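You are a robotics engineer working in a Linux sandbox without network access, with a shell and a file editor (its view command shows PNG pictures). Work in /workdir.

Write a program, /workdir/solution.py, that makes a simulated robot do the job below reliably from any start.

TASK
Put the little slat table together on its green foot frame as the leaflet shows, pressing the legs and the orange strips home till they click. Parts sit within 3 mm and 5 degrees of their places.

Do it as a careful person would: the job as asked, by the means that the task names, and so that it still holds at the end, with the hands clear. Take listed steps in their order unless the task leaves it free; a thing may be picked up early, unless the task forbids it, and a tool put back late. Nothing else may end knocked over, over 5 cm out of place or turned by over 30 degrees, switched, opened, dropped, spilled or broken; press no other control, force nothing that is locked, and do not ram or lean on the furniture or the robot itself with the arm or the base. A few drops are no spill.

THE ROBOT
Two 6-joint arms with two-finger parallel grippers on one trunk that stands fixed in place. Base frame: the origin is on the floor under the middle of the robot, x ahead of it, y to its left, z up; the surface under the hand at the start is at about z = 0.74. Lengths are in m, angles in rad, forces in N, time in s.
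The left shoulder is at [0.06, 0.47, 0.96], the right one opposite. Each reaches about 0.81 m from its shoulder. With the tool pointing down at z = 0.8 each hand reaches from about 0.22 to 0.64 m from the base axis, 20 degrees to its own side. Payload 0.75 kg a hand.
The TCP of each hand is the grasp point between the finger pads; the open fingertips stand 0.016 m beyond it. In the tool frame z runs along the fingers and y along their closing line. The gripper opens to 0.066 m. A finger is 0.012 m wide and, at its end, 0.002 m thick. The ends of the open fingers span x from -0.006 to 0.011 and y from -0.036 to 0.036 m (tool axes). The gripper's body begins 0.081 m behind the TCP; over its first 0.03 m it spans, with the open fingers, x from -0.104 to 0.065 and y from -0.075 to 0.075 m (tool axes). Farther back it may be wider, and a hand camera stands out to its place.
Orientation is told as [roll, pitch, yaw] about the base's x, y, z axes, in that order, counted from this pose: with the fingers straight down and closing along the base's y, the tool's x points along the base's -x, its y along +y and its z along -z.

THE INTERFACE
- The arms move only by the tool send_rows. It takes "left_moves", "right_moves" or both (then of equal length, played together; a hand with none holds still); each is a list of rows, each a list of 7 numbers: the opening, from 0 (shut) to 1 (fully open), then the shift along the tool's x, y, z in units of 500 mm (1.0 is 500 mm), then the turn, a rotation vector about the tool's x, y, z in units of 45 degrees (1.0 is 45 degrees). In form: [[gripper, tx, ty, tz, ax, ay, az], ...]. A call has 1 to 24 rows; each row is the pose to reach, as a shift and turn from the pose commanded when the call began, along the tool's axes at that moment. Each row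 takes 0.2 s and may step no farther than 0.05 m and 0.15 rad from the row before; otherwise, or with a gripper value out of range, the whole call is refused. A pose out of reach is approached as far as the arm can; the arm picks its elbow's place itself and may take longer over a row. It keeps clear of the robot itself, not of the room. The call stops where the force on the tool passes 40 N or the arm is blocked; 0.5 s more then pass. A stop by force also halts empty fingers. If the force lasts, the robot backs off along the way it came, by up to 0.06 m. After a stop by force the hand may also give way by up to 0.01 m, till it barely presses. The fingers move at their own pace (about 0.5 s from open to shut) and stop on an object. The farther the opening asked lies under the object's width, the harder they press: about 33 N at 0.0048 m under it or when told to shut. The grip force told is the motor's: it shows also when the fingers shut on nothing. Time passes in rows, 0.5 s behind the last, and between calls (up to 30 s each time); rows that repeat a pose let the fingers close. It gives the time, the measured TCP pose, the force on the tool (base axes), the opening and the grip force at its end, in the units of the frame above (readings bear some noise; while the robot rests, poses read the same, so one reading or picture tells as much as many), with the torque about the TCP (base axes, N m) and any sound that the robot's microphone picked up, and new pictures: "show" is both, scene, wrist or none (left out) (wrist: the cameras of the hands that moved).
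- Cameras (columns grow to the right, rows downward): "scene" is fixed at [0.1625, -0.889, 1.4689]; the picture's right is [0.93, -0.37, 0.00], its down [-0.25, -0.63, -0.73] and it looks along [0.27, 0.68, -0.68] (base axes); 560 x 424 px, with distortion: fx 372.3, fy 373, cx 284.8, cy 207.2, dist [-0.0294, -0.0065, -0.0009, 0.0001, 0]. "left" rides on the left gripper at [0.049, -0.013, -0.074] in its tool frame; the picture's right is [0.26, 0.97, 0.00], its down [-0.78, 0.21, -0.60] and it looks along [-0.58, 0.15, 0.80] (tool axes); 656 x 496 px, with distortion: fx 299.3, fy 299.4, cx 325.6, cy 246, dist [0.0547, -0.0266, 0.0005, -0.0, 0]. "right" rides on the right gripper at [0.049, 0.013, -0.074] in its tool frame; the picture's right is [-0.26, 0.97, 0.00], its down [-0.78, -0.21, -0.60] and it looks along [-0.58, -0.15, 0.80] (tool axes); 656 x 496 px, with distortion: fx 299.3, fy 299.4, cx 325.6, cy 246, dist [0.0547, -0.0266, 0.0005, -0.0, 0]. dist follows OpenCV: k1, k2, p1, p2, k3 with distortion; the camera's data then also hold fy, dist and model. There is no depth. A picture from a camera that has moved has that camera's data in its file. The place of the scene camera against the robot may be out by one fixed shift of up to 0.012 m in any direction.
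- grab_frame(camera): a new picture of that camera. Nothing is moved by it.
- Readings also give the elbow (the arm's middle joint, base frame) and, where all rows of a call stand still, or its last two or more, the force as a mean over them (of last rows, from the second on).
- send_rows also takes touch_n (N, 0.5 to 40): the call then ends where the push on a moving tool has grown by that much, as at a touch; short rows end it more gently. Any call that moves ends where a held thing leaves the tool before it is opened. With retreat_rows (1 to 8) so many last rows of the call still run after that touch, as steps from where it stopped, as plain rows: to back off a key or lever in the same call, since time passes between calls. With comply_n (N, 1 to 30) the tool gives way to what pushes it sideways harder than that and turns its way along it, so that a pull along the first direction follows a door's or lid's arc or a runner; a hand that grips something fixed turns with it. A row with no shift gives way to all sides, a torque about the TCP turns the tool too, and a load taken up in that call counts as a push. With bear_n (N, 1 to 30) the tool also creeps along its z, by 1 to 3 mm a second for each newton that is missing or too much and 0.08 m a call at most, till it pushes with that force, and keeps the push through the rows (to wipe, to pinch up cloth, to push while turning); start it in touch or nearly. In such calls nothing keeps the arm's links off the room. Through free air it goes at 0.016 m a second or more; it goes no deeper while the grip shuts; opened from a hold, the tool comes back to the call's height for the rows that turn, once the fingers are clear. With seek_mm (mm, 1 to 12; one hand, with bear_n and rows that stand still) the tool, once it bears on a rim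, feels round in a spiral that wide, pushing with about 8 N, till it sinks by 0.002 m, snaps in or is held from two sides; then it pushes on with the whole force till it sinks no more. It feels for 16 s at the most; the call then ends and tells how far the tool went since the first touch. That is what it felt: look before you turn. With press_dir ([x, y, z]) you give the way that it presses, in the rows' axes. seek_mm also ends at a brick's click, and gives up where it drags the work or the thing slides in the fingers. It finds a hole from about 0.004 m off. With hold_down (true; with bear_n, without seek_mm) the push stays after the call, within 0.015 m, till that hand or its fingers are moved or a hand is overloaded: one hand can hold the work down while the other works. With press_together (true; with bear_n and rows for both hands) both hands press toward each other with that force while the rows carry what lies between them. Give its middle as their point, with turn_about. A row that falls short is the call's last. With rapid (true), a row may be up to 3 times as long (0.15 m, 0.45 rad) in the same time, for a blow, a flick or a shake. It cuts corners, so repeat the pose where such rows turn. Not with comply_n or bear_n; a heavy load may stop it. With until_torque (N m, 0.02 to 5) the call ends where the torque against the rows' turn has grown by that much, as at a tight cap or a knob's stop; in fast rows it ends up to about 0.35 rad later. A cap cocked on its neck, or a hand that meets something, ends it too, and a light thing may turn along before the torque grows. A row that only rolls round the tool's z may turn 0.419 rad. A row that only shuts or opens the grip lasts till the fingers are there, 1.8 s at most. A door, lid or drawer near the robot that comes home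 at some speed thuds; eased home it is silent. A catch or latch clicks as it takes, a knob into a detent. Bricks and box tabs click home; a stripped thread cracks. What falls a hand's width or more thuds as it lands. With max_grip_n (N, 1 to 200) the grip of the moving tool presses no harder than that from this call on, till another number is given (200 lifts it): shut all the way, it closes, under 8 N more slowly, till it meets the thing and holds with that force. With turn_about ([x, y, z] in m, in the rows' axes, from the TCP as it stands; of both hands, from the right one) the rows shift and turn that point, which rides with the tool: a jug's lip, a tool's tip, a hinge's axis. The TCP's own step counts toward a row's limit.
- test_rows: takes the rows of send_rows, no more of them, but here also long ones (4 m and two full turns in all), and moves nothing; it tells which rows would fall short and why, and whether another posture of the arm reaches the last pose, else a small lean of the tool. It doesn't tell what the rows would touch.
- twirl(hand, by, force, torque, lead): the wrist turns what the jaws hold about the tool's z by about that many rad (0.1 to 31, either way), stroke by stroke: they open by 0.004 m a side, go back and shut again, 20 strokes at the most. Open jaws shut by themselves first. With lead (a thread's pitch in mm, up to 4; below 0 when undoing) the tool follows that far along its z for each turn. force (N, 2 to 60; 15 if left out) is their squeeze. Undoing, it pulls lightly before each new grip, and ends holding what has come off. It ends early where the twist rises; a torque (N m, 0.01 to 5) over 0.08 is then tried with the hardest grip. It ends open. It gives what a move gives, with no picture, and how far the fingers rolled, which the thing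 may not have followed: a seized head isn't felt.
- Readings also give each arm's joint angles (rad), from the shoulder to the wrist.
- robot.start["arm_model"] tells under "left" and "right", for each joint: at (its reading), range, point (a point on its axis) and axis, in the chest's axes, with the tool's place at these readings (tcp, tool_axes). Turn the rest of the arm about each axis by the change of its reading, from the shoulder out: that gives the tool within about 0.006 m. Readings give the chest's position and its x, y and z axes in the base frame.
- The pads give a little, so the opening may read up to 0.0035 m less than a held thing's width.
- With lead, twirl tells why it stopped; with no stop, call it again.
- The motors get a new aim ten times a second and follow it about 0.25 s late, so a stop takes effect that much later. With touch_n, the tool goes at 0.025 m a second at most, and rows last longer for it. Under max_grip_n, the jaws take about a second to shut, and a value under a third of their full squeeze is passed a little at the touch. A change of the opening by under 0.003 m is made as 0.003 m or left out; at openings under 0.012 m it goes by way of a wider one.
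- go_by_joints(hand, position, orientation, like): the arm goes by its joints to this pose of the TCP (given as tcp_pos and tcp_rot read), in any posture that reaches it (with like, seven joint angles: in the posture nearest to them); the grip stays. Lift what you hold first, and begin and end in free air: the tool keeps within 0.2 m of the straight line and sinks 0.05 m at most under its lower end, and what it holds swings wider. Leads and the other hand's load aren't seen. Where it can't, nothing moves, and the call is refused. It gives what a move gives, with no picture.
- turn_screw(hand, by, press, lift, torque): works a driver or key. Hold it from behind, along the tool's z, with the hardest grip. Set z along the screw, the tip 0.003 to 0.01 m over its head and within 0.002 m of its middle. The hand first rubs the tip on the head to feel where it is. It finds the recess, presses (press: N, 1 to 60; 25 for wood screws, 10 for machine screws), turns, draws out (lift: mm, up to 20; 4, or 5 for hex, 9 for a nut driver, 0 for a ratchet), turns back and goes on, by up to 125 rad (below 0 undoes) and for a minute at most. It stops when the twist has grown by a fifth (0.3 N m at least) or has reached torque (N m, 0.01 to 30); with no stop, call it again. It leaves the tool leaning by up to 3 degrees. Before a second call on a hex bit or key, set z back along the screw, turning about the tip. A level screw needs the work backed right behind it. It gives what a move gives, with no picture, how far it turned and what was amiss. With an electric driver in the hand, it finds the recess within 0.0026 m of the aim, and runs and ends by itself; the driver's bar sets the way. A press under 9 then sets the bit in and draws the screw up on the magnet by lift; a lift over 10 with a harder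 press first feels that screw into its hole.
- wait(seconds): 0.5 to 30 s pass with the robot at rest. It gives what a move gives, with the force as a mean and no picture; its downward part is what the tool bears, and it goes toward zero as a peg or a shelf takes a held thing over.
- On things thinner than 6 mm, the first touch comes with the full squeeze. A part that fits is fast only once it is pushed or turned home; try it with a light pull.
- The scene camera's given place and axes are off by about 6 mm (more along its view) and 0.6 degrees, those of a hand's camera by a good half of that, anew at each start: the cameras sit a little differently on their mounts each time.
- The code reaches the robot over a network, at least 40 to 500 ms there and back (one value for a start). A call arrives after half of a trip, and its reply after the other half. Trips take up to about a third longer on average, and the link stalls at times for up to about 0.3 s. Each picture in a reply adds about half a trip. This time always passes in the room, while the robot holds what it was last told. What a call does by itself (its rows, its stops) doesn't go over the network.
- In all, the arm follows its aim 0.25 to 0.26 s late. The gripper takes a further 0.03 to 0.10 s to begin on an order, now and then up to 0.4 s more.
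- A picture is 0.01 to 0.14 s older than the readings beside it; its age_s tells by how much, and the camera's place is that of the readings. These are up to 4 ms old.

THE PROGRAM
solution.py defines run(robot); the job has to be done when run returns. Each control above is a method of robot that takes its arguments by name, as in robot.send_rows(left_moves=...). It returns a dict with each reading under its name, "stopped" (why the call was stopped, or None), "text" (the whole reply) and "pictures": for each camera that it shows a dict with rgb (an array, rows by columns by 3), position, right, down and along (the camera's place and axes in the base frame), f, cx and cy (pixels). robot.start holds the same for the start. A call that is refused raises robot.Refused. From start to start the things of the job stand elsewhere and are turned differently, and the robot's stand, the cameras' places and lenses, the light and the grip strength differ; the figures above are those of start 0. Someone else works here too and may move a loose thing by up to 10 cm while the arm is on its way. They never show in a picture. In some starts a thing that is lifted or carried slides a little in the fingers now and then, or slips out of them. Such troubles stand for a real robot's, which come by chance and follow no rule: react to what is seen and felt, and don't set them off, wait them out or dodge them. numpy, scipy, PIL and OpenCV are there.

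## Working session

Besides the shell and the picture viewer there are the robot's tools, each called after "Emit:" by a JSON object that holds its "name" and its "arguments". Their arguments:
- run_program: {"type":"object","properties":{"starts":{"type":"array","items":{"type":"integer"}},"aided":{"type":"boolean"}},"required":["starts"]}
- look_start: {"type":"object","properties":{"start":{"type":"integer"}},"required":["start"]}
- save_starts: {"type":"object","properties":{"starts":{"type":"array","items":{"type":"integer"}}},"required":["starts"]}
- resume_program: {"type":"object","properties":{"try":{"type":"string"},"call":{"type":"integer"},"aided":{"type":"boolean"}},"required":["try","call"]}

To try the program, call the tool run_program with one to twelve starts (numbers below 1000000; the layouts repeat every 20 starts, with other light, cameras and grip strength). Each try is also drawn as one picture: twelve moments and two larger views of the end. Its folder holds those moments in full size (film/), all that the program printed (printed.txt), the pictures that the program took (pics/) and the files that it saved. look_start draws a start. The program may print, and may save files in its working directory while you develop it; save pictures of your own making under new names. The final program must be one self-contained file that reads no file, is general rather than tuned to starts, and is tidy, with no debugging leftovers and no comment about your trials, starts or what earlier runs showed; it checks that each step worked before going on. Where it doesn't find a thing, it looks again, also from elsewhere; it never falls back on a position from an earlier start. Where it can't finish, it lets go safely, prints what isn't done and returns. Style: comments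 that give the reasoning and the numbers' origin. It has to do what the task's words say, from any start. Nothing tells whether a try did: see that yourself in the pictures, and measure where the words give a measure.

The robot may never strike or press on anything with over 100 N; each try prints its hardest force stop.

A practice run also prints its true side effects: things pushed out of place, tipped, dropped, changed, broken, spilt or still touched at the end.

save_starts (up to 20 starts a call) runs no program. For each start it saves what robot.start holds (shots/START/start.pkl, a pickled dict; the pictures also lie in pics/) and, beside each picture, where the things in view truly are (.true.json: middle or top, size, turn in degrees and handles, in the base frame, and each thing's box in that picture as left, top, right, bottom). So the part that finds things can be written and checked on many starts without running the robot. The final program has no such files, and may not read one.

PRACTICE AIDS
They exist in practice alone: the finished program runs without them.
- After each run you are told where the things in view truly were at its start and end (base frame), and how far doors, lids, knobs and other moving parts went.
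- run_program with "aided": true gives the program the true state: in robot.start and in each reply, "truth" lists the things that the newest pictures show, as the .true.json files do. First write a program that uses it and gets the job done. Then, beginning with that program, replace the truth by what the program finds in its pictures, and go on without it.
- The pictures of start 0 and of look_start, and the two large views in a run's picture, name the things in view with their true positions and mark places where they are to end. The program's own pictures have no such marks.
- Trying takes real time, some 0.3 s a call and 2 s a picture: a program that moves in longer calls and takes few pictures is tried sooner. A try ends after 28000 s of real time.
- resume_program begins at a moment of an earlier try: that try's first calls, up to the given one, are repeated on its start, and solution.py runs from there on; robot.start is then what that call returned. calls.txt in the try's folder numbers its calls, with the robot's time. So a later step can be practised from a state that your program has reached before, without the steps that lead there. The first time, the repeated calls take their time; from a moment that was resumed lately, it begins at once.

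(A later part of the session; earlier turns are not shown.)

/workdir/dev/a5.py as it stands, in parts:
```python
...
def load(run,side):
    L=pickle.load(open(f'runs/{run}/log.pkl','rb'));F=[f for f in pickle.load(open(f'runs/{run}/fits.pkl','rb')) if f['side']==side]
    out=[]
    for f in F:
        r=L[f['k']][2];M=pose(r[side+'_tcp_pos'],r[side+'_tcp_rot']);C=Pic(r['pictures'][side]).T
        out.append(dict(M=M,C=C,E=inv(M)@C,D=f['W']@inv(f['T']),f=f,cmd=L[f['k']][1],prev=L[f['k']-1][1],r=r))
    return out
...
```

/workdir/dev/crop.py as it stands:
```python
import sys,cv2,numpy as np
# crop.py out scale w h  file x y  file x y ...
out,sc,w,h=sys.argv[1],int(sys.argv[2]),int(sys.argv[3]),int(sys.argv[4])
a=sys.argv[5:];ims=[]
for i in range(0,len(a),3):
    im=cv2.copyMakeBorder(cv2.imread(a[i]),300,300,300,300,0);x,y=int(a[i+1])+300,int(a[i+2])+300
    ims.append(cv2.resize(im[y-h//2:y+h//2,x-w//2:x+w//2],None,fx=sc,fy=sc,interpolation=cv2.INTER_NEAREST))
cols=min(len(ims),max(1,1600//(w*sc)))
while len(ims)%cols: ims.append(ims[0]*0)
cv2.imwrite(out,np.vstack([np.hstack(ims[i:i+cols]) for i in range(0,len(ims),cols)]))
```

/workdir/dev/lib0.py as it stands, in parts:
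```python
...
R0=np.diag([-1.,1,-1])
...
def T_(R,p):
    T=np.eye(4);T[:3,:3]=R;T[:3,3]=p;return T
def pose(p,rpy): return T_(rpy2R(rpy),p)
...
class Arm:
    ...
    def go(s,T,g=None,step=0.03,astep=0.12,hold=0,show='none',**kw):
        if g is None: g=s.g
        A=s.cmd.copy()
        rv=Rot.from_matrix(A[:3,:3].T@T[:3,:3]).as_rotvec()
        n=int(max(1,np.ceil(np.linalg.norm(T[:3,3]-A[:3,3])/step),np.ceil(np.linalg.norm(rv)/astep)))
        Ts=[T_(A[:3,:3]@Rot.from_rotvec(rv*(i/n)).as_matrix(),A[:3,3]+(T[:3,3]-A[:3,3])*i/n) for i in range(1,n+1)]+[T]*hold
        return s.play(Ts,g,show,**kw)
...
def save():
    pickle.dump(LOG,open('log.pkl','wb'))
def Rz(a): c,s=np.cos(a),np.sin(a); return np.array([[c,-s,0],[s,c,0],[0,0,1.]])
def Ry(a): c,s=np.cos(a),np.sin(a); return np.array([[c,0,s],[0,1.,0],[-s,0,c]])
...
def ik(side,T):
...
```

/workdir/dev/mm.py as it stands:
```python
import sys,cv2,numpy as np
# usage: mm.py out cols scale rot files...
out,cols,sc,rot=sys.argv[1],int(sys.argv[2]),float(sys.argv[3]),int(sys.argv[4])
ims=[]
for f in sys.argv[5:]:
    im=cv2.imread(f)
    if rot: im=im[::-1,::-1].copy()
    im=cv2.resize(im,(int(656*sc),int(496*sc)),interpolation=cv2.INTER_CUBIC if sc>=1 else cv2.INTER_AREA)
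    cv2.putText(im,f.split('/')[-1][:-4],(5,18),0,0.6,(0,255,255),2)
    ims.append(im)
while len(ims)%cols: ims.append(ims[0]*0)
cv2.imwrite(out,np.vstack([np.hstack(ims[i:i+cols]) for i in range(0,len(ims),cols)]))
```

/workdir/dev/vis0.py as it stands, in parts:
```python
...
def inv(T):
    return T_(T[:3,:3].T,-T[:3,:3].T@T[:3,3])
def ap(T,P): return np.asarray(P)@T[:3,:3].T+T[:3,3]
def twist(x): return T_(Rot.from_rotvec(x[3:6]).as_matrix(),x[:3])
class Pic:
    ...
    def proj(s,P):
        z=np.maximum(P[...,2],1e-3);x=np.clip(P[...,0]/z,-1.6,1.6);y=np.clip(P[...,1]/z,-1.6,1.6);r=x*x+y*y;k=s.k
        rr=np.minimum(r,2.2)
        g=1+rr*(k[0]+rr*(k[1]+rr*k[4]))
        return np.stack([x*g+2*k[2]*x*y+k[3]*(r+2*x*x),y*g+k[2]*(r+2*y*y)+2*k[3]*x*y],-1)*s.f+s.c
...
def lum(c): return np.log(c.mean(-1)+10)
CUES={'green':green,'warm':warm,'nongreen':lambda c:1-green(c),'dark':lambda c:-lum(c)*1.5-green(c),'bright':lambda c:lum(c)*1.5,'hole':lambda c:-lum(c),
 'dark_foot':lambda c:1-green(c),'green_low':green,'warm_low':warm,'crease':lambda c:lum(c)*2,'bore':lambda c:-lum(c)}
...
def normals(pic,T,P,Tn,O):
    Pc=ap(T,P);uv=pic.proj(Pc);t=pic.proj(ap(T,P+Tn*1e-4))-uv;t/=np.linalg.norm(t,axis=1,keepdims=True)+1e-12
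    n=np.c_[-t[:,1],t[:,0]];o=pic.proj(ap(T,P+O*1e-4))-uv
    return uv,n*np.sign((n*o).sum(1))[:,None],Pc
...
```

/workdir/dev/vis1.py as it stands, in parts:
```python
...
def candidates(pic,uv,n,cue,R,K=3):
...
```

```bash
cd /workdir; cat > dev/e4.py <<'E'
def run(robot):
    tr=robot.start['truth'];print(tr)
    get=lambda n:[t for t in tr if t['name']==n]
    R=Arm(robot,'right');L=Arm(robot,'left')
    L.go(pose([0.33,0.5,1.02],[0,0,0]))
    R.go(pose([0.45,-0.62,0.98],[0,0,0]))
    R.go(pose([0.5,-0.68,0.84],[0,0.5,-0.3]))
    L.go(pose([0.5,0.66,0.95],[0,0.5,0.3]))
    L.go(pose([0.5,0.66,0.84],[0,0.5,0.3]))
    for A in (R,L):
        for g in (1,0.75,0.5,0.25,0.0):
            A.go(A.cmd,g=g,hold=3,show='wrist')
        A.go(A.cmd,g=1,hold=2)
        T=A.cmd.copy();T[2,3]=0.95;A.go(T)
    def view(A,c,h,yaw,pitch,back):
        Rm=Rz(yaw)@Ry(pitch)@R0
        T=T_(Rm,np.array(c)+[-back*np.cos(yaw),-back*np.sin(yaw),h])
        q=ik(A.side,T)
        if q is None or q[2]<.5 or q[1]>1.15: print('skip');return
        U=A.cmd.copy();U[2,3]=0.92;V=T.copy();V[2,3]=0.92
        if ik(A.side,V) is None or ik(A.side,V)[2]<.4: print('skip');return
        A.go(U);A.go(V);A.go(T,show='wrist',hold=1)
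    c=get('pegged rail')[1]['centre']
    for h,yaw,p,b in [(.09,0,.3,.0),(.07,0,.2,.05),(.10,1.2,.3,.02),(.10,-1.0,.3,.02),(.06,.2,0,.07),(.12,.6,.1,.05)]: view(R,c,h,yaw,p,b)
    c=get('keeper strip')[1]['centre']
    for h,yaw,p,b in [(.09,0,.3,.0),(.07,0,.2,.05),(.10,1.2,.3,.02),(.10,-1.0,.3,.02)]: view(R,c,h,yaw,p,b)
    c=np.mean([t['centre'] for t in get('table leg')],0)
    for h,yaw,p,b in [(.09,0,0,.05),(.09,0.3,-.2,.1),(.10,1.0,0,.06),(.10,-0.6,0,.06),(.08,0,-.4,.1),(.1,.4,.2,.04)]: view(R,c,h,yaw,p,b)
    c=np.mean([t['centre'] for t in get('pale slat')],0)
    for h,yaw,p,b in [(.09,0,.3,.0),(.07,0,.2,.05),(.12,1.2,.3,.02),(.12,-1.0,.3,.02),(.06,.2,0,.07),(.15,-.5,.2,.03)]: view(L,c,h,yaw,p,b)
    save()
E
cat dev/lib0.py dev/e4.py > solution.py
```

```text
(no output)
```

Emit:
{"name": "run_program", "arguments": {"starts": [19,16], "aided": true}}

```text
start 19: the program ran to its end; ended at 142 s after 85 calls; force stops 0; side effects: none; picture: runs/006_start19/film.png
truly, at the start (base frame, m): foot frame middle [0.414, 0.071, 0.757], turned -80.0 degrees; pegged rail middle [0.322, -0.111, 0.754], turned -83.0 degrees; pegged rail middle [0.337, -0.249, 0.754], turned -83.0 degrees; dark slat middle [0.329, 0.462, 0.756], turned 4.0 degrees; pale slat middle [0.326, 0.512, 0.756], turned 4.0 degrees; pale slat middle [0.332, 0.412, 0.756], turned 4.0 degrees; pale slat middle [0.335, 0.363, 0.756], turned 4.0 degrees; pale slat middle [0.342, 0.263, 0.756], turned 4.0 degrees; dark slat middle [0.338, 0.313, 0.756], turned 4.0 degrees; table leg middle [0.515, -0.133, 0.797], turned -86.0 degrees; table leg middle [0.519, -0.183, 0.797], turned -86.0 degrees; table leg middle [0.523, -0.232, 0.797], turned -86.0 degrees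; table leg middle [0.526, -0.282, 0.797], turned -86.0 degrees; keeper strip middle [0.275, -0.188, 0.746], turned -91.0 degrees; keeper strip middle [0.341, -0.379, 0.746], turned -121.0 degrees; slat rest middle [0.334, 0.387, 0.746], turned -86.0 degrees
truly, at the end (base frame, m): foot frame middle [0.414, 0.071, 0.757], turned -80.0 degrees; pegged rail middle [0.322, -0.111, 0.754], turned -83.0 degrees; pegged rail middle [0.337, -0.249, 0.754], turned -83.0 degrees; dark slat middle [0.329, 0.462, 0.756], turned 4.0 degrees; pale slat middle [0.326, 0.512, 0.756], turned 4.0 degrees; pale slat middle [0.332, 0.412, 0.756], turned 4.0 degrees; pale slat middle [0.335, 0.363, 0.756], turned 4.0 degrees; pale slat middle [0.342, 0.263, 0.756], turned 4.0 degrees; dark slat middle [0.338, 0.313, 0.756], turned 4.0 degrees; table leg middle [0.515, -0.133, 0.797], turned -86.0 degrees; table leg middle [0.519, -0.183, 0.797], turned -86.0 degrees; table leg middle [0.523, -0.232, 0.797], turned -86.0 degrees; table leg middle [0.526, -0.282, 0.797], turned -86.0 degrees; keeper strip middle [0.275, -0.188, 0.746], turned -91.0 degrees; keeper strip middle [0.341, -0.379, 0.746], turned -121.0 degrees; leg holder middle [0.521, -0.208, 0.753], turned -86.0 degrees
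[{'name': 'foot frame', 'centre': [0.414, 0.071, 0.757], 'size': [0.216, 0.2, 0.034], 'yaw': -80.0, 'tilt': 0, 'foot_top_z': [0.74, 0.774]}, {'name': 'pegged rail', 'centre': [0.322, -0.111, 0.754], 'size': [0.022, 0.204, 0.028], 'yaw': -83.0, 'tilt': 0, 'foot_top_z': [0.74, 0.768]}, {'name': 'pegged rail', 'centre': [0.337, -0.249, 0.754], 'size': [0.022, 0.204, 0.028], 'yaw': -83.0, 'tilt': 0, 'foot_top_z': [0.74, 0.768]}, {'name': 'dark slat', 'centre': [0.329, 0.462, 0.756], 'size': [0.24, 0.03, 0.008], 'yaw': 4.0, 'tilt': 0, 'foot_top_z': [0.752, 0.76]}, {'name': 'pale slat', 'centre': [0.326, 0.512, 0.756], 'size': [0.24, 0.03, 0.008], 'yaw': 4.0, 'tilt': 0, 'foot_top_z': [0.752, 0.76]}, {'name': 'pale slat', 'centre': [0.332, 0.412, 0.756], 'size': [0.24, 0.03, 0.008], 'yaw': 4.0, 'tilt': 0, 'foot_top_z': [0.752, 0.76]}, {'name': 'pale slat', 'centre': [0.335, 0.363, 0.756], 'size': [0.24, 0.03, 0.008], 'yaw': 4.0, 'tilt': 0, 'foot_top_z': [0.752, 0.76]}, {'name': 'pale slat', 'centre': [0.342, 0.263, 0.756], 'size': [0.24, 0.03, 0.008], 'yaw': 4.0, 'tilt': 0, 'foot_top_z': [0.752, 0.76]}, {'name': 'dark slat', 'centre': [0.338, 0.313, 0.756], 'size': [0.24, 0.03, 0.008], 'yaw': 4.0, 'tilt': 0, 'foot_top_z': [0.752, 0.76]}, {'name': 'table leg', 'centre': [0.515, -0.133, 0.797], 'size': [0.016, 0.016, 0.102], 'yaw': -86.0, 'tilt': 0, 'foot_top_z': [0.746, 0.848]}, {'name': 'table leg', 'centre': [0.519, -0.183, 0.797], 'size': [0.016, 0.016, 0.102], 'yaw': -86.0, 'tilt': 0, 'foot_top_z': [0.746, 0.848]}, {'name': 'table leg', 'centre': [0.523, -0.232, 0.797], 'size': [0.016, 0.016, 0.102], 'yaw': -86.0, 'tilt': 0, 'foot_top_z': [0.746, 0.848]}, {'name': 'table leg', 'centre': [0.526, -0.282, 0.797], 'size': [0.016, 0.016, 0.102], 'yaw': -86.0, 'tilt': 0, 'foot_top_z':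 [0.746, 0.848]}, {'name': 'keeper strip', 'centre': [0.275, -0.188, 0.746], 'size': [0.018, 0.204, 0.012], 'yaw': -91.0, 'tilt': 0, 'foot_top_z': [0.74, 0.752]}, {'name': 'keeper strip', 'centre': [0.341, -0.379, 0.746], 'size': [0.018, 0.204, 0.012], 'yaw': -121.0, 'tilt': 0, 'foot_top_z': [0.74, 0.752]}, {'name': 'slat rest', 'centre': [0.334, 0.387, 0.746], 'size': [0.29, 0.136, 0.012], 'yaw': -86.0, 'tilt': 0, 'foot_top_z': [0.74, 0.752]}]

start 16: the program ran to its end; ended at 163 s after 85 calls; force stops 0; side effects: none; picture: runs/006_start16/film.png
truly, at the start (base frame, m): foot frame middle [0.303, -0.068, 0.757], turned 180.0 degrees; pegged rail middle [0.374, -0.213, 0.754], turned -90.0 degrees; pegged rail middle [0.337, -0.318, 0.754], turned -97.0 degrees; dark slat middle [0.365, 0.321, 0.756], turned -11.0 degrees; pale slat middle [0.375, 0.37, 0.756], turned -11.0 degrees; pale slat middle [0.356, 0.272, 0.756], turned -11.0 degrees; pale slat middle [0.346, 0.223, 0.756], turned -11.0 degrees; pale slat middle [0.328, 0.125, 0.756], turned -11.0 degrees; dark slat middle [0.337, 0.174, 0.756], turned -11.0 degrees; table leg middle [0.529, -0.129, 0.797], turned -87.0 degrees; table leg middle [0.532, -0.179, 0.797], turned -87.0 degrees; table leg middle [0.535, -0.229, 0.797], turned -87.0 degrees; table leg middle [0.537, -0.278, 0.797], turned -87.0 degrees; keeper strip middle [0.315, -0.265, 0.746], turned -91.0 degrees; keeper strip middle [0.401, -0.468, 0.746], turned -65.0 degrees; slat rest middle [0.351, 0.247, 0.746], turned -101.0 degrees
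truly, at the end (base frame, m): foot frame middle [0.303, -0.068, 0.757], turned 180.0 degrees; pegged rail middle [0.374, -0.213, 0.754], turned -90.0 degrees; pegged rail middle [0.307, -0.387, 0.754], turned -96.0 degrees; dark slat middle [0.365, 0.321, 0.756], turned -11.0 degrees; pale slat middle [0.375, 0.37, 0.756], turned -11.0 degrees; pale slat middle [0.356, 0.272, 0.756], turned -11.0 degrees; pale slat middle [0.346, 0.223, 0.756], turned -11.0 degrees; pale slat middle [0.328, 0.125, 0.756], turned -11.0 degrees; dark slat middle [0.337, 0.174, 0.756], turned -11.0 degrees; table leg middle [0.529, -0.129, 0.797], turned -87.0 degrees; table leg middle [0.532, -0.179, 0.797], turned -87.0 degrees; table leg middle [0.535, -0.229, 0.797], turned -87.0 degrees; table leg middle [0.537, -0.278, 0.797], turned -87.0 degrees; keeper strip middle [0.315, -0.265, 0.746], turned -91.0 degrees; keeper strip middle [0.401, -0.468, 0.746], turned -65.0 degrees; leg holder middle [0.533, -0.204, 0.753], turned -87.0 degrees
[{'name': 'foot frame', 'centre': [0.303, -0.068, 0.757], 'size': [0.216, 0.2, 0.034], 'yaw': 180.0, 'tilt': 0, 'foot_top_z': [0.74, 0.774]}, {'name': 'pegged rail', 'centre': [0.374, -0.213, 0.754], 'size': [0.022, 0.204, 0.028], 'yaw': -90.0, 'tilt': 0, 'foot_top_z': [0.74, 0.768]}, {'name': 'pegged rail', 'centre': [0.337, -0.318, 0.754], 'size': [0.022, 0.204, 0.028], 'yaw': -97.0, 'tilt': 0, 'foot_top_z': [0.74, 0.768]}, {'name': 'dark slat', 'centre': [0.365, 0.321, 0.756], 'size': [0.24, 0.03, 0.008], 'yaw': -11.0, 'tilt': 0, 'foot_top_z': [0.752, 0.76]}, {'name': 'pale slat', 'centre': [0.375, 0.37, 0.756], 'size': [0.24, 0.03, 0.008], 'yaw': -11.0, 'tilt': 0, 'foot_top_z': [0.752, 0.76]}, {'name': 'pale slat', 'centre': [0.356, 0.272,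 0.756], 'size': [0.24, 0.03, 0.008], 'yaw': -11.0, 'tilt': 0, 'foot_top_z': [0.752, 0.76]}, {'name': 'pale slat', 'centre': [0.346, 0.223, 0.756], 'size': [0.24, 0.03, 0.008], 'yaw': -11.0, 'tilt': 0, 'foot_top_z': [0.752, 0.76]}, {'name': 'pale slat', 'centre': [0.328, 0.125, 0.756], 'size': [0.24, 0.03, 0.008], 'yaw': -11.0, 'tilt': 0, 'foot_top_z': [0.752, 0.76]}, {'name': 'dark slat', 'centre': [0.337, 0.174, 0.756], 'size': [0.24, 0.03, 0.008], 'yaw': -11.0, 'tilt': 0, 'foot_top_z': [0.752, 0.76]}, {'name': 'table leg', 'centre': [0.529, -0.129, 0.797], 'size': [0.016, 0.016, 0.102], 'yaw': -87.0, 'tilt': 0, 'foot_top_z': [0.746, 0.848]}, {'name': 'table leg', 'centre': [0.532, -0.179, 0.797], 'size': [0.016, 0.016, 0.102], 'yaw': -87.0, 'tilt': 0, 'foot_top_z': [0.746, 0.848]}, {'name': 'table leg', 'centre': [0.535, -0.229, 0.797], 'size': [0.016, 0.016, 0.102], 'yaw': -87.0, 'tilt': 0, 'foot_top_z': [0.746, 0.848]}, {'name': 'table leg', 'centre': [0.537, -0.278, 0.797], 'size': [0.016, 0.016, 0.102], 'yaw': -87.0, 'tilt': 0, 'foot_top_z': [0.746, 0.848]}, {'name': 'keeper strip', 'centre': [0.315, -0.265, 0.746], 'size': [0.018, 0.204, 0.012], 'yaw': -91.0, 'tilt': 0, 'foot_top_z': [0.74, 0.752]}, {'name': 'keeper strip', 'centre': [0.401, -0.468, 0.746], 'size': [0.018, 0.204, 0.012], 'yaw': -65.0, 'tilt': 0, 'foot_top_z': [0.74, 0.752]}, {'name': 'slat rest', 'centre': [0.351, 0.247, 0.746], 'size': [0.29, 0.136, 0.012], 'yaw': -101.0, 'tilt': 0, 'foot_top_z': [0.74, 0.752]}]
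```

```bash
cd /workdir; ls runs/006_start19/pics/*.png | xargs -n1 basename | tr '\n' ' '; P=runs/006_start19/pics; F=$(ls $P/*_right.png | sed -n '2p;4p;6p'); G=$(ls runs/006_start16/pics/*_left.png | sed -n '2p;4p;6p'); python3 dev/mm.py v/a.png 3 1 0 $F $G
```

```text
000_left.png 000_right.png 000_scene.png 008_right.png 009_right.png 010_right.png 011_right.png 013_right.png 016_left.png 018_left.png 019_left.png 020_left.png 021_left.png 028_right.png 031_right.png 035_right.png 040_right.png 044_right.png 047_right.png 051_right.png 055_right.png 059_right.png 063_right.png 067_right.png 070_right.png 074_right.png 078_right.png 081_right.png 085_right.png 089_left.png 092_left.png 096_left.png 100_left.png 103_left.png 107_left.png 
```

View /workdir/v/a.png

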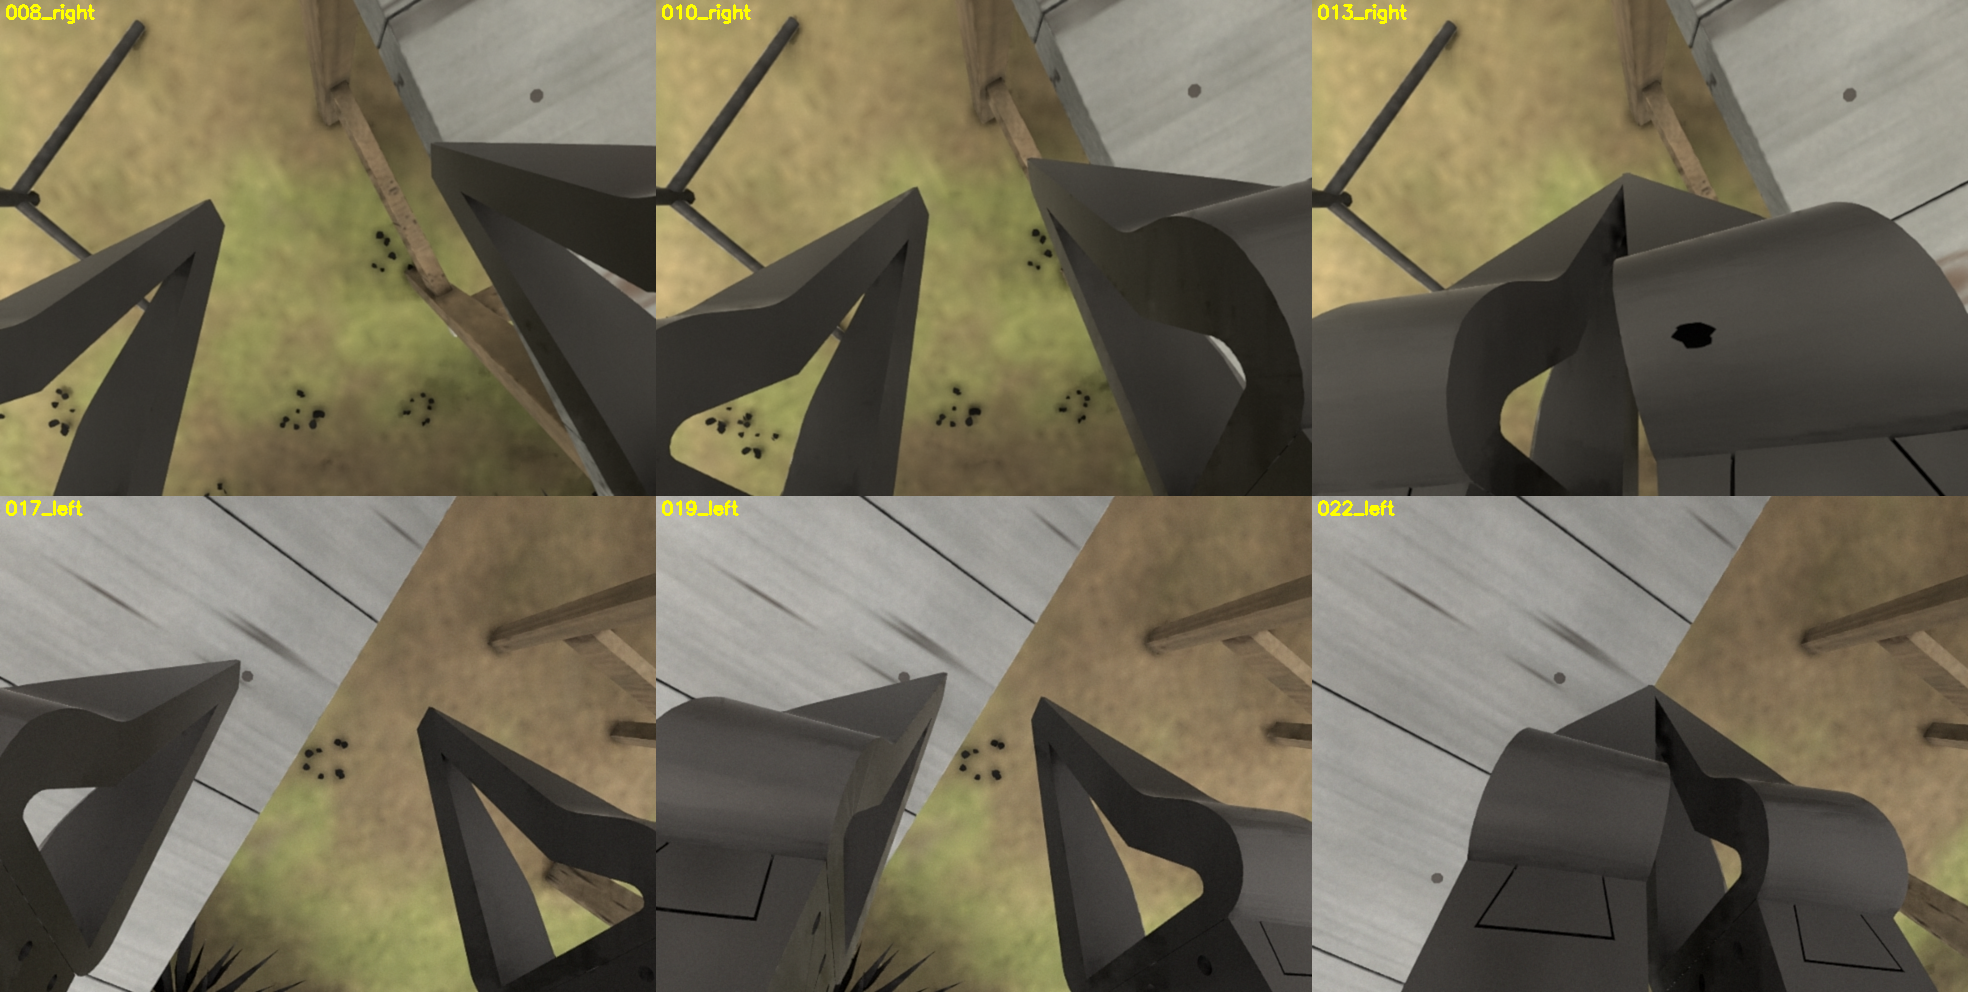

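```bash
cd /workdir; cat > dev/fing.py <<'E'
import sys;sys.path.insert(0,'dev')
from vis1 import *
from lib0 import *
import pickle
from scipy.optimize import least_squares
np.set_printoptions(precision=2,suppress=True,linewidth=200)
def Enom(side):
    s=1 if side=='right' else -1
    R=np.array([[-.2562*s,.9666,0],[-.7758,-.2056*s,-.5966],[-.5767,-.1528*s,.8025]]).T;u,_,v=np.linalg.svd(R)
    return T_(u@v,[.0487,.0128*s,-.0738])
def tri(obs,side):
    E=Enom(side);p=P0[side]
    f=lambda x:np.concatenate([p.proj(ap(inv(E),x+[0,s*w/2,0]))-uv for s,w,uv in obs])
    r=least_squares(f,np.zeros(3));return r.x*1000,np.abs(r.fun).max()
L={r:pickle.load(open(f'runs/{r}/log.pkl','rb')) for r in ['006_start19','006_start16']}
S={}
for r in L:
    for side in ['right','left']:
        S[r,side]=[(x[2][side+'_gripper_width'],Pic(x[2]['pictures'][side])) for x in L[r] if x[0]==side and side in x[2]['pictures']][:5]
        print(r,side,[w for w,p in S[r,side]])
P0={s:S['006_start19',s][0][1] for s in ['right','left']}
w=[a for a,b in S['006_start19','right']]
print('near',tri([(-1,w[0],(209,200)),(-1,w[2],(260,187))],'right'),tri([(1,w[0],(433,142)),(1,w[2],(374,158))],'right'))
print('far',tri([(-1,w[0],(224,225)),(-1,w[2],(273,215))],'right'),tri([(1,w[0],(433,176)),(-1,w[0],(224,225))],'right'))
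print('notch',tri([(-1,w[0],(195,252)),(-1,w[2],(252,241)),(1,w[0],(462,192)),(1,w[2],(394,208))],'right'))
print('kink',tri([(-1,w[2],(124,305)),(-1,w[4],(240,281)),(1,w[2],(470,232)),(1,w[0],(632,197))],'right'))
E
python3 dev/fing.py;  P=runs/006_start19/pics; python3 dev/crop.py v/a.png 6 86 80 $P/008_right.png 205 220 $P/008_right.png 445 165 $P/009_right.png 415 175  runs/006_start16/pics/017_left.png 225 185 runs/006_start16/pics/017_left.png 435 230 $P/013_right.png 312 190
```

```text
006_start19 right [0.0659, 0.05, 0.0329, 0.017, 0.0]
006_start19 left [0.0659, 0.05, 0.0329, 0.017, 0.0]
006_start16 right [0.0659, 0.05, 0.033, 0.016, 0.0]
006_start16 left [0.0659, 0.05, 0.033, 0.017, 0.0]
near (array([15.88,  0.49,  7.95]), np.float64(0.20468633567085703)) (array([14.91,  1.78, 10.86]), np.float64(0.315095031858732))
far (array([6.52, 1.01, 7.36]), np.float64(0.6742461581737871)) (array([6.28, 0.63, 8.14]), np.float64(0.24720426965373576))
notch (array([ 11.9,   1.6, -13.6]), np.float64(5.0414882723159735))
kink (array([ 30.81,   1.9 , -51.45]), np.float64(34.9898672313484))
```

View /workdir/v/a.png

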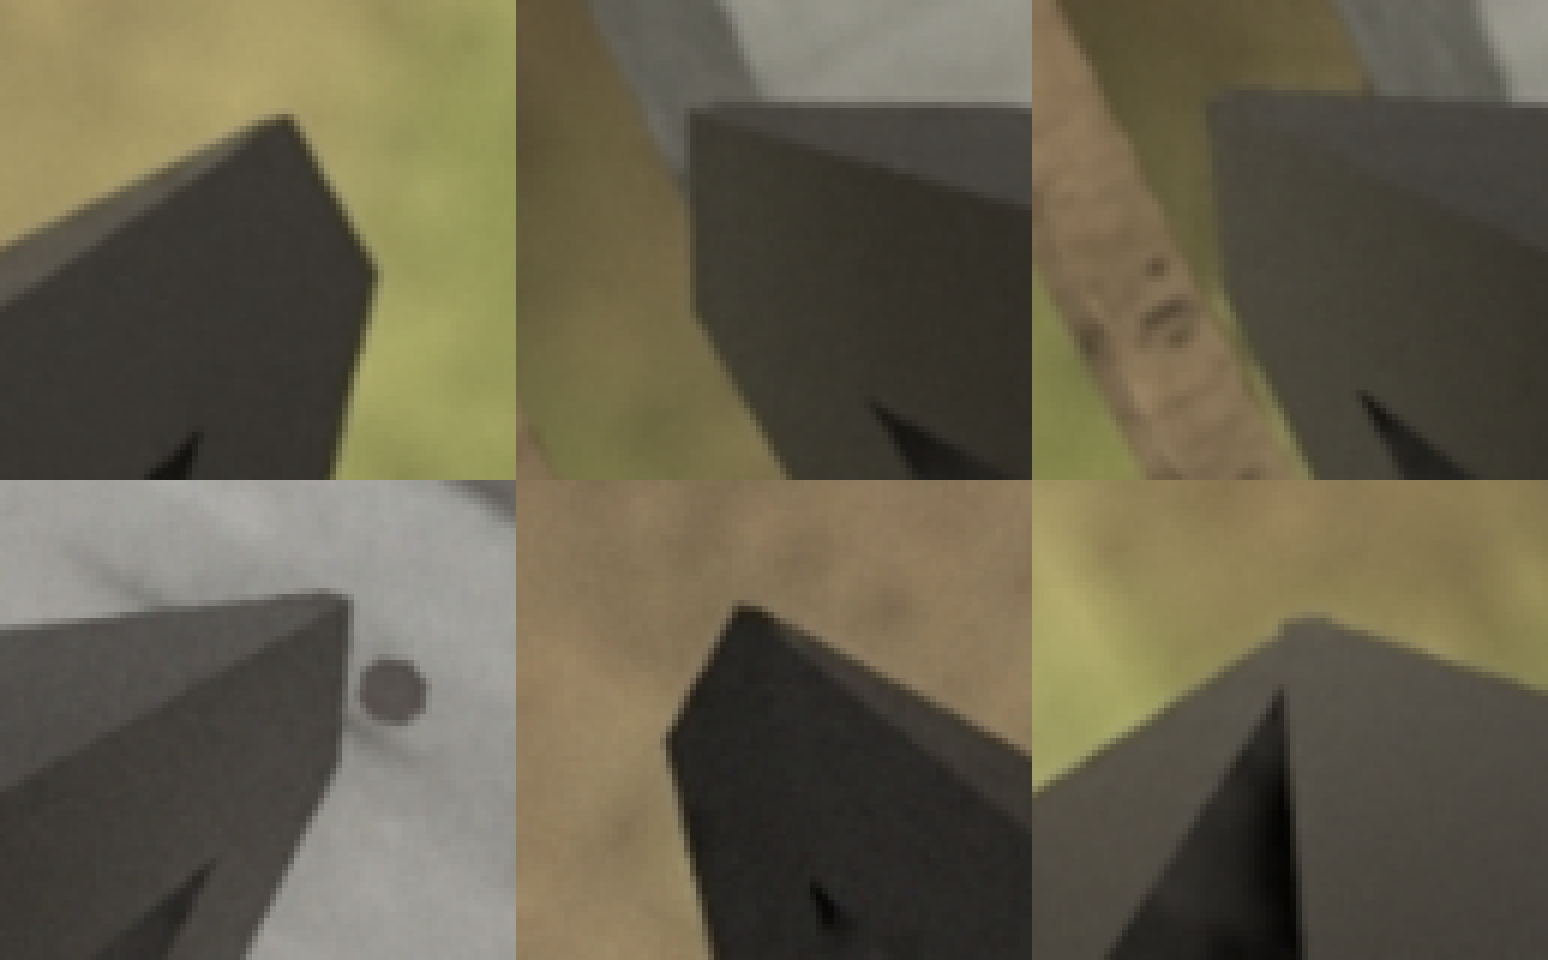

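```bash
cd /workdir; cat > dev/fing2.py <<'E'
import sys;sys.path.insert(0,'dev')
from vis1 import *
from lib0 import *
import pickle
np.set_printoptions(precision=2,suppress=True,linewidth=200)
def Enom(side):
    s=1 if side=='right' else -1
    R=np.array([[-.2562*s,.9666,0],[-.7758,-.2056*s,-.5966],[-.5767,-.1528*s,.8025]]).T;u,_,v=np.linalg.svd(R)
    return T_(u@v,[.0487,.0128*s,-.0738])
CUES['finger']=lambda c:-lum(c)*1.5-2*(c.max(-1)-c.min(-1))/(c.max(-1)+20)
def fpts(d,w):
    P=[];Tn=[];O=[]
    for s in(-1,1):
        y=lambda t:s*(w/2+d['dy']+t)
        A=np.array([d['xa'],y(0),d['zt']]);B=np.array([d['xb'],y(0),d['zt']+d['dz']])
        for p,q,o,n,(f0,f1) in [(A,B,[0,0,1],10,(.15,.85)),(B,[d['xb2'],y(d['y2']),-.03],[-1,0,0],30,(.04,.9)),([d['xa'],y(d['t0']),d['zt']],[d['xa2'],y(d['t1']),-.02],[1,s,0.5],30,(.06,.95))]:
            p,q=np.array(p),np.array(q);P.append(p+np.linspace(f0,f1,n)[:,None]*(q-p));Tn+= [q-p]*n;O+=[o]*n
    return np.vstack(P),np.array(Tn)*20,np.array(O,float)
D=dict(xa=.008,xb=-.001,zt=.016,dz=0,dy=0,xb2=-.025,y2=0,t0=.0015,xa2=.022,t1=.02)
def fobs(p,T,d,w,R):
    P,Tn,O=fpts(d,w);uv,n,Pc=normals(p,T,P,Tn,O);ok=(uv>5).all(1)&(uv<[650,490]).all(1);idx=np.flatnonzero(ok)
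    off,q=candidates(p,uv[idx],n[idx],np.array(['finger']*len(idx)),R,K=1);g=q[:,0]>.3
    return idx[g],(uv[idx]+off*n[idx])[g],n[idx][g]
if __name__=='__main__':
    G=[]
    for r in ['006_start19','006_start16']:
        L=pickle.load(open(f'runs/{r}/log.pkl','rb'))
        for side in ['right','left']:
            G.append((side,[(x[2][side+'_gripper_width'],Pic(x[2]['pictures'][side])) for x in L if x[0]==side and side in x[2]['pictures']][:3]))
    for s in range(20):
        d=pickle.load(open(f'shots/{s}/start.pkl','rb'))
        for side in ['right','left']: G.append((side,[(.0659,Pic(d['pictures'][side]))]))
    # hand-picked start for the long edges
    from scipy.optimize import least_squares
    p=G[0][1][0][1];E=Enom('right');X=[np.zeros(6) for g in G];X[0][:3]=[.007,.001,-.0075]
    T0=inv(E)@twist(X[0])
    def line_res(x):
        d=dict(D,xb2=x[0],xa2=x[1],t1=x[2]);out=[]
        for w,e,pt in [(.0659,(10,39),(163,496)),(.0659,(40,69),(0,301)),(.0659,(80,109),(597,496)),(.0659,(110,139),(656,146)),(.033,(40,69),(40,310)),(.033,(110,139),(620,186))]:
            uv=p.proj(ap(T0,fpts(d,w)[0][list(e)]));t=uv[1]-uv[0];out.append(np.cross(np.r_[t/np.linalg.norm(t),0],np.r_[pt-uv[0],0])[2])
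        return out
    r=least_squares(line_res,[-.025,.022,.02]);print(r.x,r.fun);D.update(xb2=r.x[0],xa2=r.x[1],t1=r.x[2])
    free=['xa','xb','zt','dz','dy','xb2','t0','xa2','t1']
    for R in (36,24,14,8,5,3,3):
        obs=[[fobs(p,inv(Enom(side))@twist(x),D,w,R) for w,p in ps] for (side,ps),x in zip(G,X)]
        def gres(d,j,x):
            side,ps=G[j];T=inv(Enom(side))@twist(x)
            return np.concatenate([((p.proj(ap(T,fpts(d,w)[0][o[0]]))-o[1])*o[2]).sum(1) for (w,p),o in zip(ps,obs[j])])
        for it in range(3):
            n=len(free)+6*len(G);H=np.zeros((n,n));b=np.zeros(n);med=[]
            for j in range(len(G)):
                r=gres(D,j,X[j]);J=np.zeros((len(r),n));med.append(np.median(np.abs(r)))
                if R<20:
                  for i,k in enumerate(free): J[:,i]=(gres(dict(D,**{k:D[k]+1e-7}),j,X[j])-r)/1e-7
                o=len(free)+6*j
                for i in range(6): J[:,o+i]=(gres(D,j,X[j]+np.eye(6)[i]*1e-7)-r)/1e-7
                w=1/(1+(r/(R*.2))**2)/(R*.3)**2;H+=J.T@(J*w[:,None]);b+=J.T@(w*r)
                pr=1/np.array([.0035]*3+[.006]*3)**2;H[o:o+6,o:o+6]+=np.diag(pr);b[o:o+6]+=pr*X[j]
            dx=-np.linalg.solve(H+np.eye(n)*1e3,b)
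            for i,k in enumerate(free): D[k]+=dx[i]
            X=[x+dx[len(free)+6*j:][:6] for j,x in enumerate(X)]
        print(R,{k:round(float(v)*1000,2) for k,v in D.items()},np.median(med),np.max(med))
    print(np.array(X)[:4]*1000,np.std(X,0)*1000,np.array(med))
E
python3 dev/fing2.py
```

```text
[-0.01  0.02  0.02] [-2.4   1.8  -2.98 -0.1  -2.04 -0.4 ]
36 {'xa': 8.0, 'xb': -1.0, 'zt': 16.0, 'dz': 0.0, 'dy': 0.0, 'xb2': -11.06, 'y2': 0.0, 't0': 1.5, 'xa2': 15.49, 't1': 17.03} 0.8087465083479861 2.1062129040819464
24 {'xa': 8.0, 'xb': -1.0, 'zt': 16.0, 'dz': 0.0, 'dy': 0.0, 'xb2': -11.06, 'y2': 0.0, 't0': 1.5, 'xa2': 15.49, 't1': 17.03} 0.6130444374022269 1.5954991626295256
14 {'xa': 8.02, 'xb': -3.35, 'zt': 20.3, 'dz': 0.25, 'dy': 1.29, 'xb2': -12.18, 'y2': 0.0, 't0': -2.19, 'xa2': 16.94, 't1': 12.67} 0.42820112543568845 0.8743572850447507
8 {'xa': 7.76, 'xb': -3.73, 'zt': 21.17, 'dz': 0.25, 'dy': 1.53, 'xb2': -12.61, 'y2': 0.0, 't0': -2.49, 'xa2': 17.27, 't1': 11.59} 0.3734975971539579 0.6235600408292291
5 {'xa': 7.59, 'xb': -3.93, 'zt': 21.65, 'dz': 0.25, 'dy': 1.65, 'xb2': -12.88, 'y2': 0.0, 't0': -2.38, 'xa2': 17.56, 't1': 10.62} 0.2593368620177113 0.4822987766999094
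3 {'xa': 7.35, 'xb': -4.09, 'zt': 22.14, 'dz': 0.23, 'dy': 1.72, 'xb2': -13.08, 'y2': 0.0, 't0': -2.0, 'xa2': 17.73, 't1': 10.17} 0.17341868854497663 0.4663043884064071
3 {'xa': 7.27, 'xb': -4.2, 'zt': 21.7, 'dz': 0.21, 'dy': 1.77, 'xb2': -13.03, 'y2': 0.0, 't0': -1.96, 'xa2': 17.62, 't1': 9.84} 0.16461076494833862 0.4715380408523278
[[  7.21   0.53  -7.86  22.42   7.26   4.89]
 [  1.16  -1.97  -3.12 -14.83  -5.21  -2.97]
 [ -3.47  -0.94   1.66  21.85 -13.33   1.7 ]
 [ -2.1    3.28   3.05 -22.    -8.99  -2.04]] [ 2.65  2.02  4.03 20.55  4.79  3.44] [0.43 0.47 0.45 0.38 0.18 0.15 0.11 0.12 0.18 0.17 0.16 0.16 0.16 0.13 0.2  0.13 0.15 0.14 0.24 0.14 0.22 0.19 0.16 0.2  0.2  0.17 0.16 0.17 0.22 0.15 0.16 0.13 0.19 0.11 0.17 0.14 0.16 0.16 0.16
 0.19 0.18 0.21 0.2  0.13]
```

```bash
cd /workdir; python3 - <<'E'
s=open('dev/fing2.py').read()
s=s.replace("""    for s in(-1,1):
        y=lambda""","""    d0=d
    for s in(-1,1):
        d={k[1:]:v for k,v in d0.items() if k[0]=='mp'[s>0]}
        y=lambda""")
s=s.replace("D=dict(xa=.008,xb=-.001,zt=.016,dz=0,dy=0,xb2=-.025,y2=0,t0=.0015,xa2=.022,t1=.02)","D={a+k:v for a in 'mp' for k,v in dict(xa=.008,xb=-.002,zt=.016,dz=0,dy=0,xb2=-.011,y2=0,t0=.0005,xa2=.0155,t1=.016).items()}")
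s=s.replace("    r=least_squares(line_res","    #r=least_squares(line_res")
s=s.replace("free=['xa','xb','zt','dz','dy','xb2','t0','xa2','t1']","free=[a+k for a in 'mp' for k in ['xa','xb','zt','dy','xb2','t0','xa2','t1']]")
s=s.replace("(36,24,14,8,5,3,3)","(36,24,14,8,5,3,3,3)").replace("/(R*.3)**2;H","/(R*.3)**2*4;H")
s=s.replace("        print(R,{k","        if R==3: print(R,{k")
open('dev/fing2.py','w').write(s)
E
python3 dev/fing2.py
```

```text
3 {'mxa': 6.84, 'mxb': -4.12, 'mzt': 22.16, 'mdz': 0.0, 'mdy': 1.82, 'mxb2': -12.65, 'my2': 0.0, 'mt0': 0.02, 'mxa2': 17.54, 'mt1': 11.06, 'pxa': 6.52, 'pxb': -4.39, 'pzt': 22.6, 'pdz': 0.0, 'pdy': 1.45, 'pxb2': -12.85, 'py2': 0.0, 'pt0': 0.33, 'pxa2': 17.43, 'pt1': 11.22} 0.10283753890291206 0.3669619571488154
3 {'mxa': 6.8, 'mxb': -4.15, 'mzt': 21.29, 'mdz': 0.0, 'mdy': 1.84, 'mxb2': -12.53, 'my2': 0.0, 'mt0': 0.14, 'mxa2': 17.29, 'mt1': 10.85, 'pxa': 6.49, 'pxb': -4.4, 'pzt': 21.72, 'pdz': 0.0, 'pdy': 1.46, 'pxb2': -12.71, 'py2': 0.0, 'pt0': 0.44, 'pxa2': 17.2, 'pt1': 10.96} 0.10204311619479857 0.3487581529448749
3 {'mxa': 6.8, 'mxb': -4.13, 'mzt': 21.24, 'mdz': 0.0, 'mdy': 1.83, 'mxb2': -12.51, 'my2': 0.0, 'mt0': 0.17, 'mxa2': 17.29, 'mt1': 10.84, 'pxa': 6.49, 'pxb': -4.42, 'pzt': 21.72, 'pdz': 0.0, 'pdy': 1.47, 'pxb2': -12.72, 'py2': 0.0, 'pt0': 0.41, 'pxa2': 17.18, 'pt1': 10.96} 0.09808274985089561 0.33361218156272343
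[[  7.27   0.94  -7.7   26.96   9.61  10.06]
 [  1.2   -1.89  -3.18 -19.52  -4.8   -9.87]
 [ -3.55  -0.45   1.63  29.75 -15.69  11.73]
 [ -2.12   3.19   2.98 -32.93  -9.69 -14.99]] [ 2.68  1.86  4.   29.99  6.27 11.6 ] [0.28 0.33 0.29 0.31 0.1  0.07 0.07 0.06 0.07 0.12 0.08 0.13 0.07 0.07 0.08 0.09 0.11 0.14 0.11 0.11 0.09 0.09 0.11 0.11 0.1  0.11 0.08 0.09 0.09 0.09 0.09 0.09 0.11 0.09 0.12 0.09 0.09 0.09 0.15
 0.1  0.12 0.18 0.12 0.12]
```

```bash
cd /workdir; python3 - <<'E'
s=open('dev/fing2.py').read()
s=s.replace("['xa','xb','zt','dy','xb2','t0','xa2','t1']]","['xa','xb','zt','dy','xb2','t0','xa2','t1','y2','dz']]")
s=s.replace("['pictures']][:3]","['pictures']][:3]")
s=s.replace("    print(np.array(X)[:4]*1000,np.std(X,0)*1000,np.array(med))","""    print(np.array(X)[:4]*1000,np.std(X,0)*1000,np.mean(X[0::2],0)*1000,np.mean(X[1::2],0)*1000,np.array(med)[:8])
    pickle.dump((D,X),open('dev/fing.pkl','wb'))
    for j in (0,1,2,3):
        side,ps=G[j];T=inv(Enom(side))@twist(X[j])
        for (w,p),o in zip(ps,obs[j]):
            r=((p.proj(ap(T,fpts(D,w)[0][o[0]]))-o[1])*o[2]).sum(1);b=np.digitize(o[0],[10,40,70,80,110])
            print(j,w,np.array([np.median(r[b==k]) if (b==k).any() else 9 for k in range(6)]))""")
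s=s.replace("if R==3: print(R","if R==2.5: print(R").replace("3,3,3)","3,3,2.5)")
open('dev/fing2.py','w').write(s)
E
python3 dev/fing2.py
```

```text
2.5 {'mxa': 8.27, 'mxb': -1.45, 'mzt': 16.21, 'mdz': 0.07, 'mdy': 0.19, 'mxb2': -18.08, 'my2': 4.51, 'mt0': 2.51, 'mxa2': 15.68, 'mt1': 17.7, 'pxa': 8.32, 'pxb': -1.42, 'pzt': 16.26, 'pdz': 0.06, 'pdy': -0.37, 'pxb2': -18.1, 'py2': 4.72, 'pt0': 2.42, 'pxa2': 15.7, 'pt1': 17.97} 0.062229843622533476 0.0865320315294253
[[ 7.21  0.78 -7.42  3.    5.28  5.09]
 [ 1.1  -1.68 -3.05  3.7   0.48 -1.16]
 [-3.54 -0.71  1.41 -2.31 -3.51  0.57]
 [-2.11  3.48  2.78  2.52 -2.16 -1.41]] [2.67 1.97 3.89 3.44 3.21 3.14] [ 0.4  -0.72  0.12 -1.49  1.1   0.75] [-0.4   0.73 -0.14  1.56 -1.1   0.47] [0.08 0.08 0.07 0.06 0.06 0.06 0.05 0.06]
0 0.0659 [ 0.07  0.04 -0.06  0.06 -0.02 -0.04]
0 0.05 [-0.13 -0.09  0.06  0.03 -0.11  0.01]
0 0.0329 [ 0.07  0.13  0.09  0.01  0.11 -0.06]
1 0.0659 [ 0.1  -0.02 -0.07  0.02 -0.01 -0.09]
1 0.05 [-0.12 -0.11  0.03 -0.1  -0.05  0.06]
1 0.0329 [ 0.16  0.13 -0.02  0.06  0.14  0.1 ]
2 0.0659 [ 0.03  0.09 -0.07  0.06  0.04 -0.09]
2 0.05 [-0.2  -0.03  0.04 -0.07 -0.06  0.02]
2 0.033 [-0.09  0.03  0.09 -0.01  0.02  0.06]
3 0.0659 [ 0.04  0.04 -0.06 -0.01  0.02 -0.08]
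3 0.05 [-0.01 -0.07  0.01 -0.08 -0.02  0.  ]
3 0.033 [ 0.03 -0.02  0.09 -0.07  0.03  0.1 ]
```

```bash
cd /workdir; cat > dev/fing3.py <<'E'
import sys;sys.path.insert(0,'dev')
from fing2 import *
from scipy.optimize import least_squares
D,X=pickle.load(open('dev/fing.pkl','rb'))
S={}
for j,(r,side) in enumerate([(r,s) for r in ['006_start19','006_start16'] for s in ['right','left']]):
    L=pickle.load(open(f'runs/{r}/log.pkl','rb'))
    S[j]=(inv(Enom(side))@twist(X[j]),[(x[2][side+'_gripper_width'],Pic(x[2]['pictures'][side])) for x in L if x[0]==side and side in x[2]['pictures']][:5])
def tri(j,obs):
    T,ps=S[j];p=ps[0][1]
    r=least_squares(lambda x:np.concatenate([p.proj(ap(T,x*[1,s,1]+[0,s*w/2,0]))-uv for s,w,uv in obs]),np.array([.02,.01,-.04]));return r.x*1000,np.abs(r.fun).max()
print('knuckle inner',tri(3,[(-1,.033,(239,246)),(-1,0,(356,267)),(-1,.066,(78,213))]))
print('knuckle outer',tri(3,[(-1,.033,(62,201)),(-1,0,(216,232))]))
BLADE=np.array([[8.3,0,16.2],[8.3,2.5,16.2],[-1.5,0,16.2],[-1.5,2.5,16.2],[21,7,-45],[21,29,-45],[-27,7,-55],[-27,30,-55]])/1000
KN=np.array([[x,y,z] for x,z in [(17,-27),(27,-38),(30,-46),(30,-56),(10,-56)] for y in(5.5,27)])/1000
def mask(p,T,w):
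    m=np.zeros((p.h,p.w),np.uint8)
    for s in(-1,1):
        for H in(BLADE,KN):
            P=H*[1,s,1]+[0,s*w/2,0];f=np.linspace(0,1,7)[:,None,None,None]
            Q=ap(T,(P[:,None]*f+P[None]*(1-f)).reshape(-1,3));Q=Q[Q[:,2]>0.004]
            uv=Q[:,:2]/Q[:,2:]*p.f*1.015+p.c
            cv2.fillConvexPoly(m,cv2.convexHull(np.round(uv).astype(np.int32)),1)
    return m
ims=[]
for j,k in [(0,0),(0,2),(0,3),(3,0),(3,2),(3,3)]:
    T,ps=S[j];w,p=ps[k];im=p.rgb[:,:,::-1].astype(np.uint8).copy()
    cv2.drawContours(im,cv2.findContours(mask(p,T,w),cv2.RETR_LIST,cv2.CHAIN_APPROX_NONE)[0],-1,(255,0,255),1);ims.append(im)
cv2.imwrite('v/a.png',np.vstack([np.hstack(ims[:3]),np.hstack(ims[3:])]))
E
python3 dev/fing3.py
```

```text
knuckle inner (array([ 26.77,   5.36, -46.8 ]), np.float64(6.81155714894993))
knuckle outer (array([ 27.48,  24.  , -46.14]), np.float64(0.18821389502457464))
```

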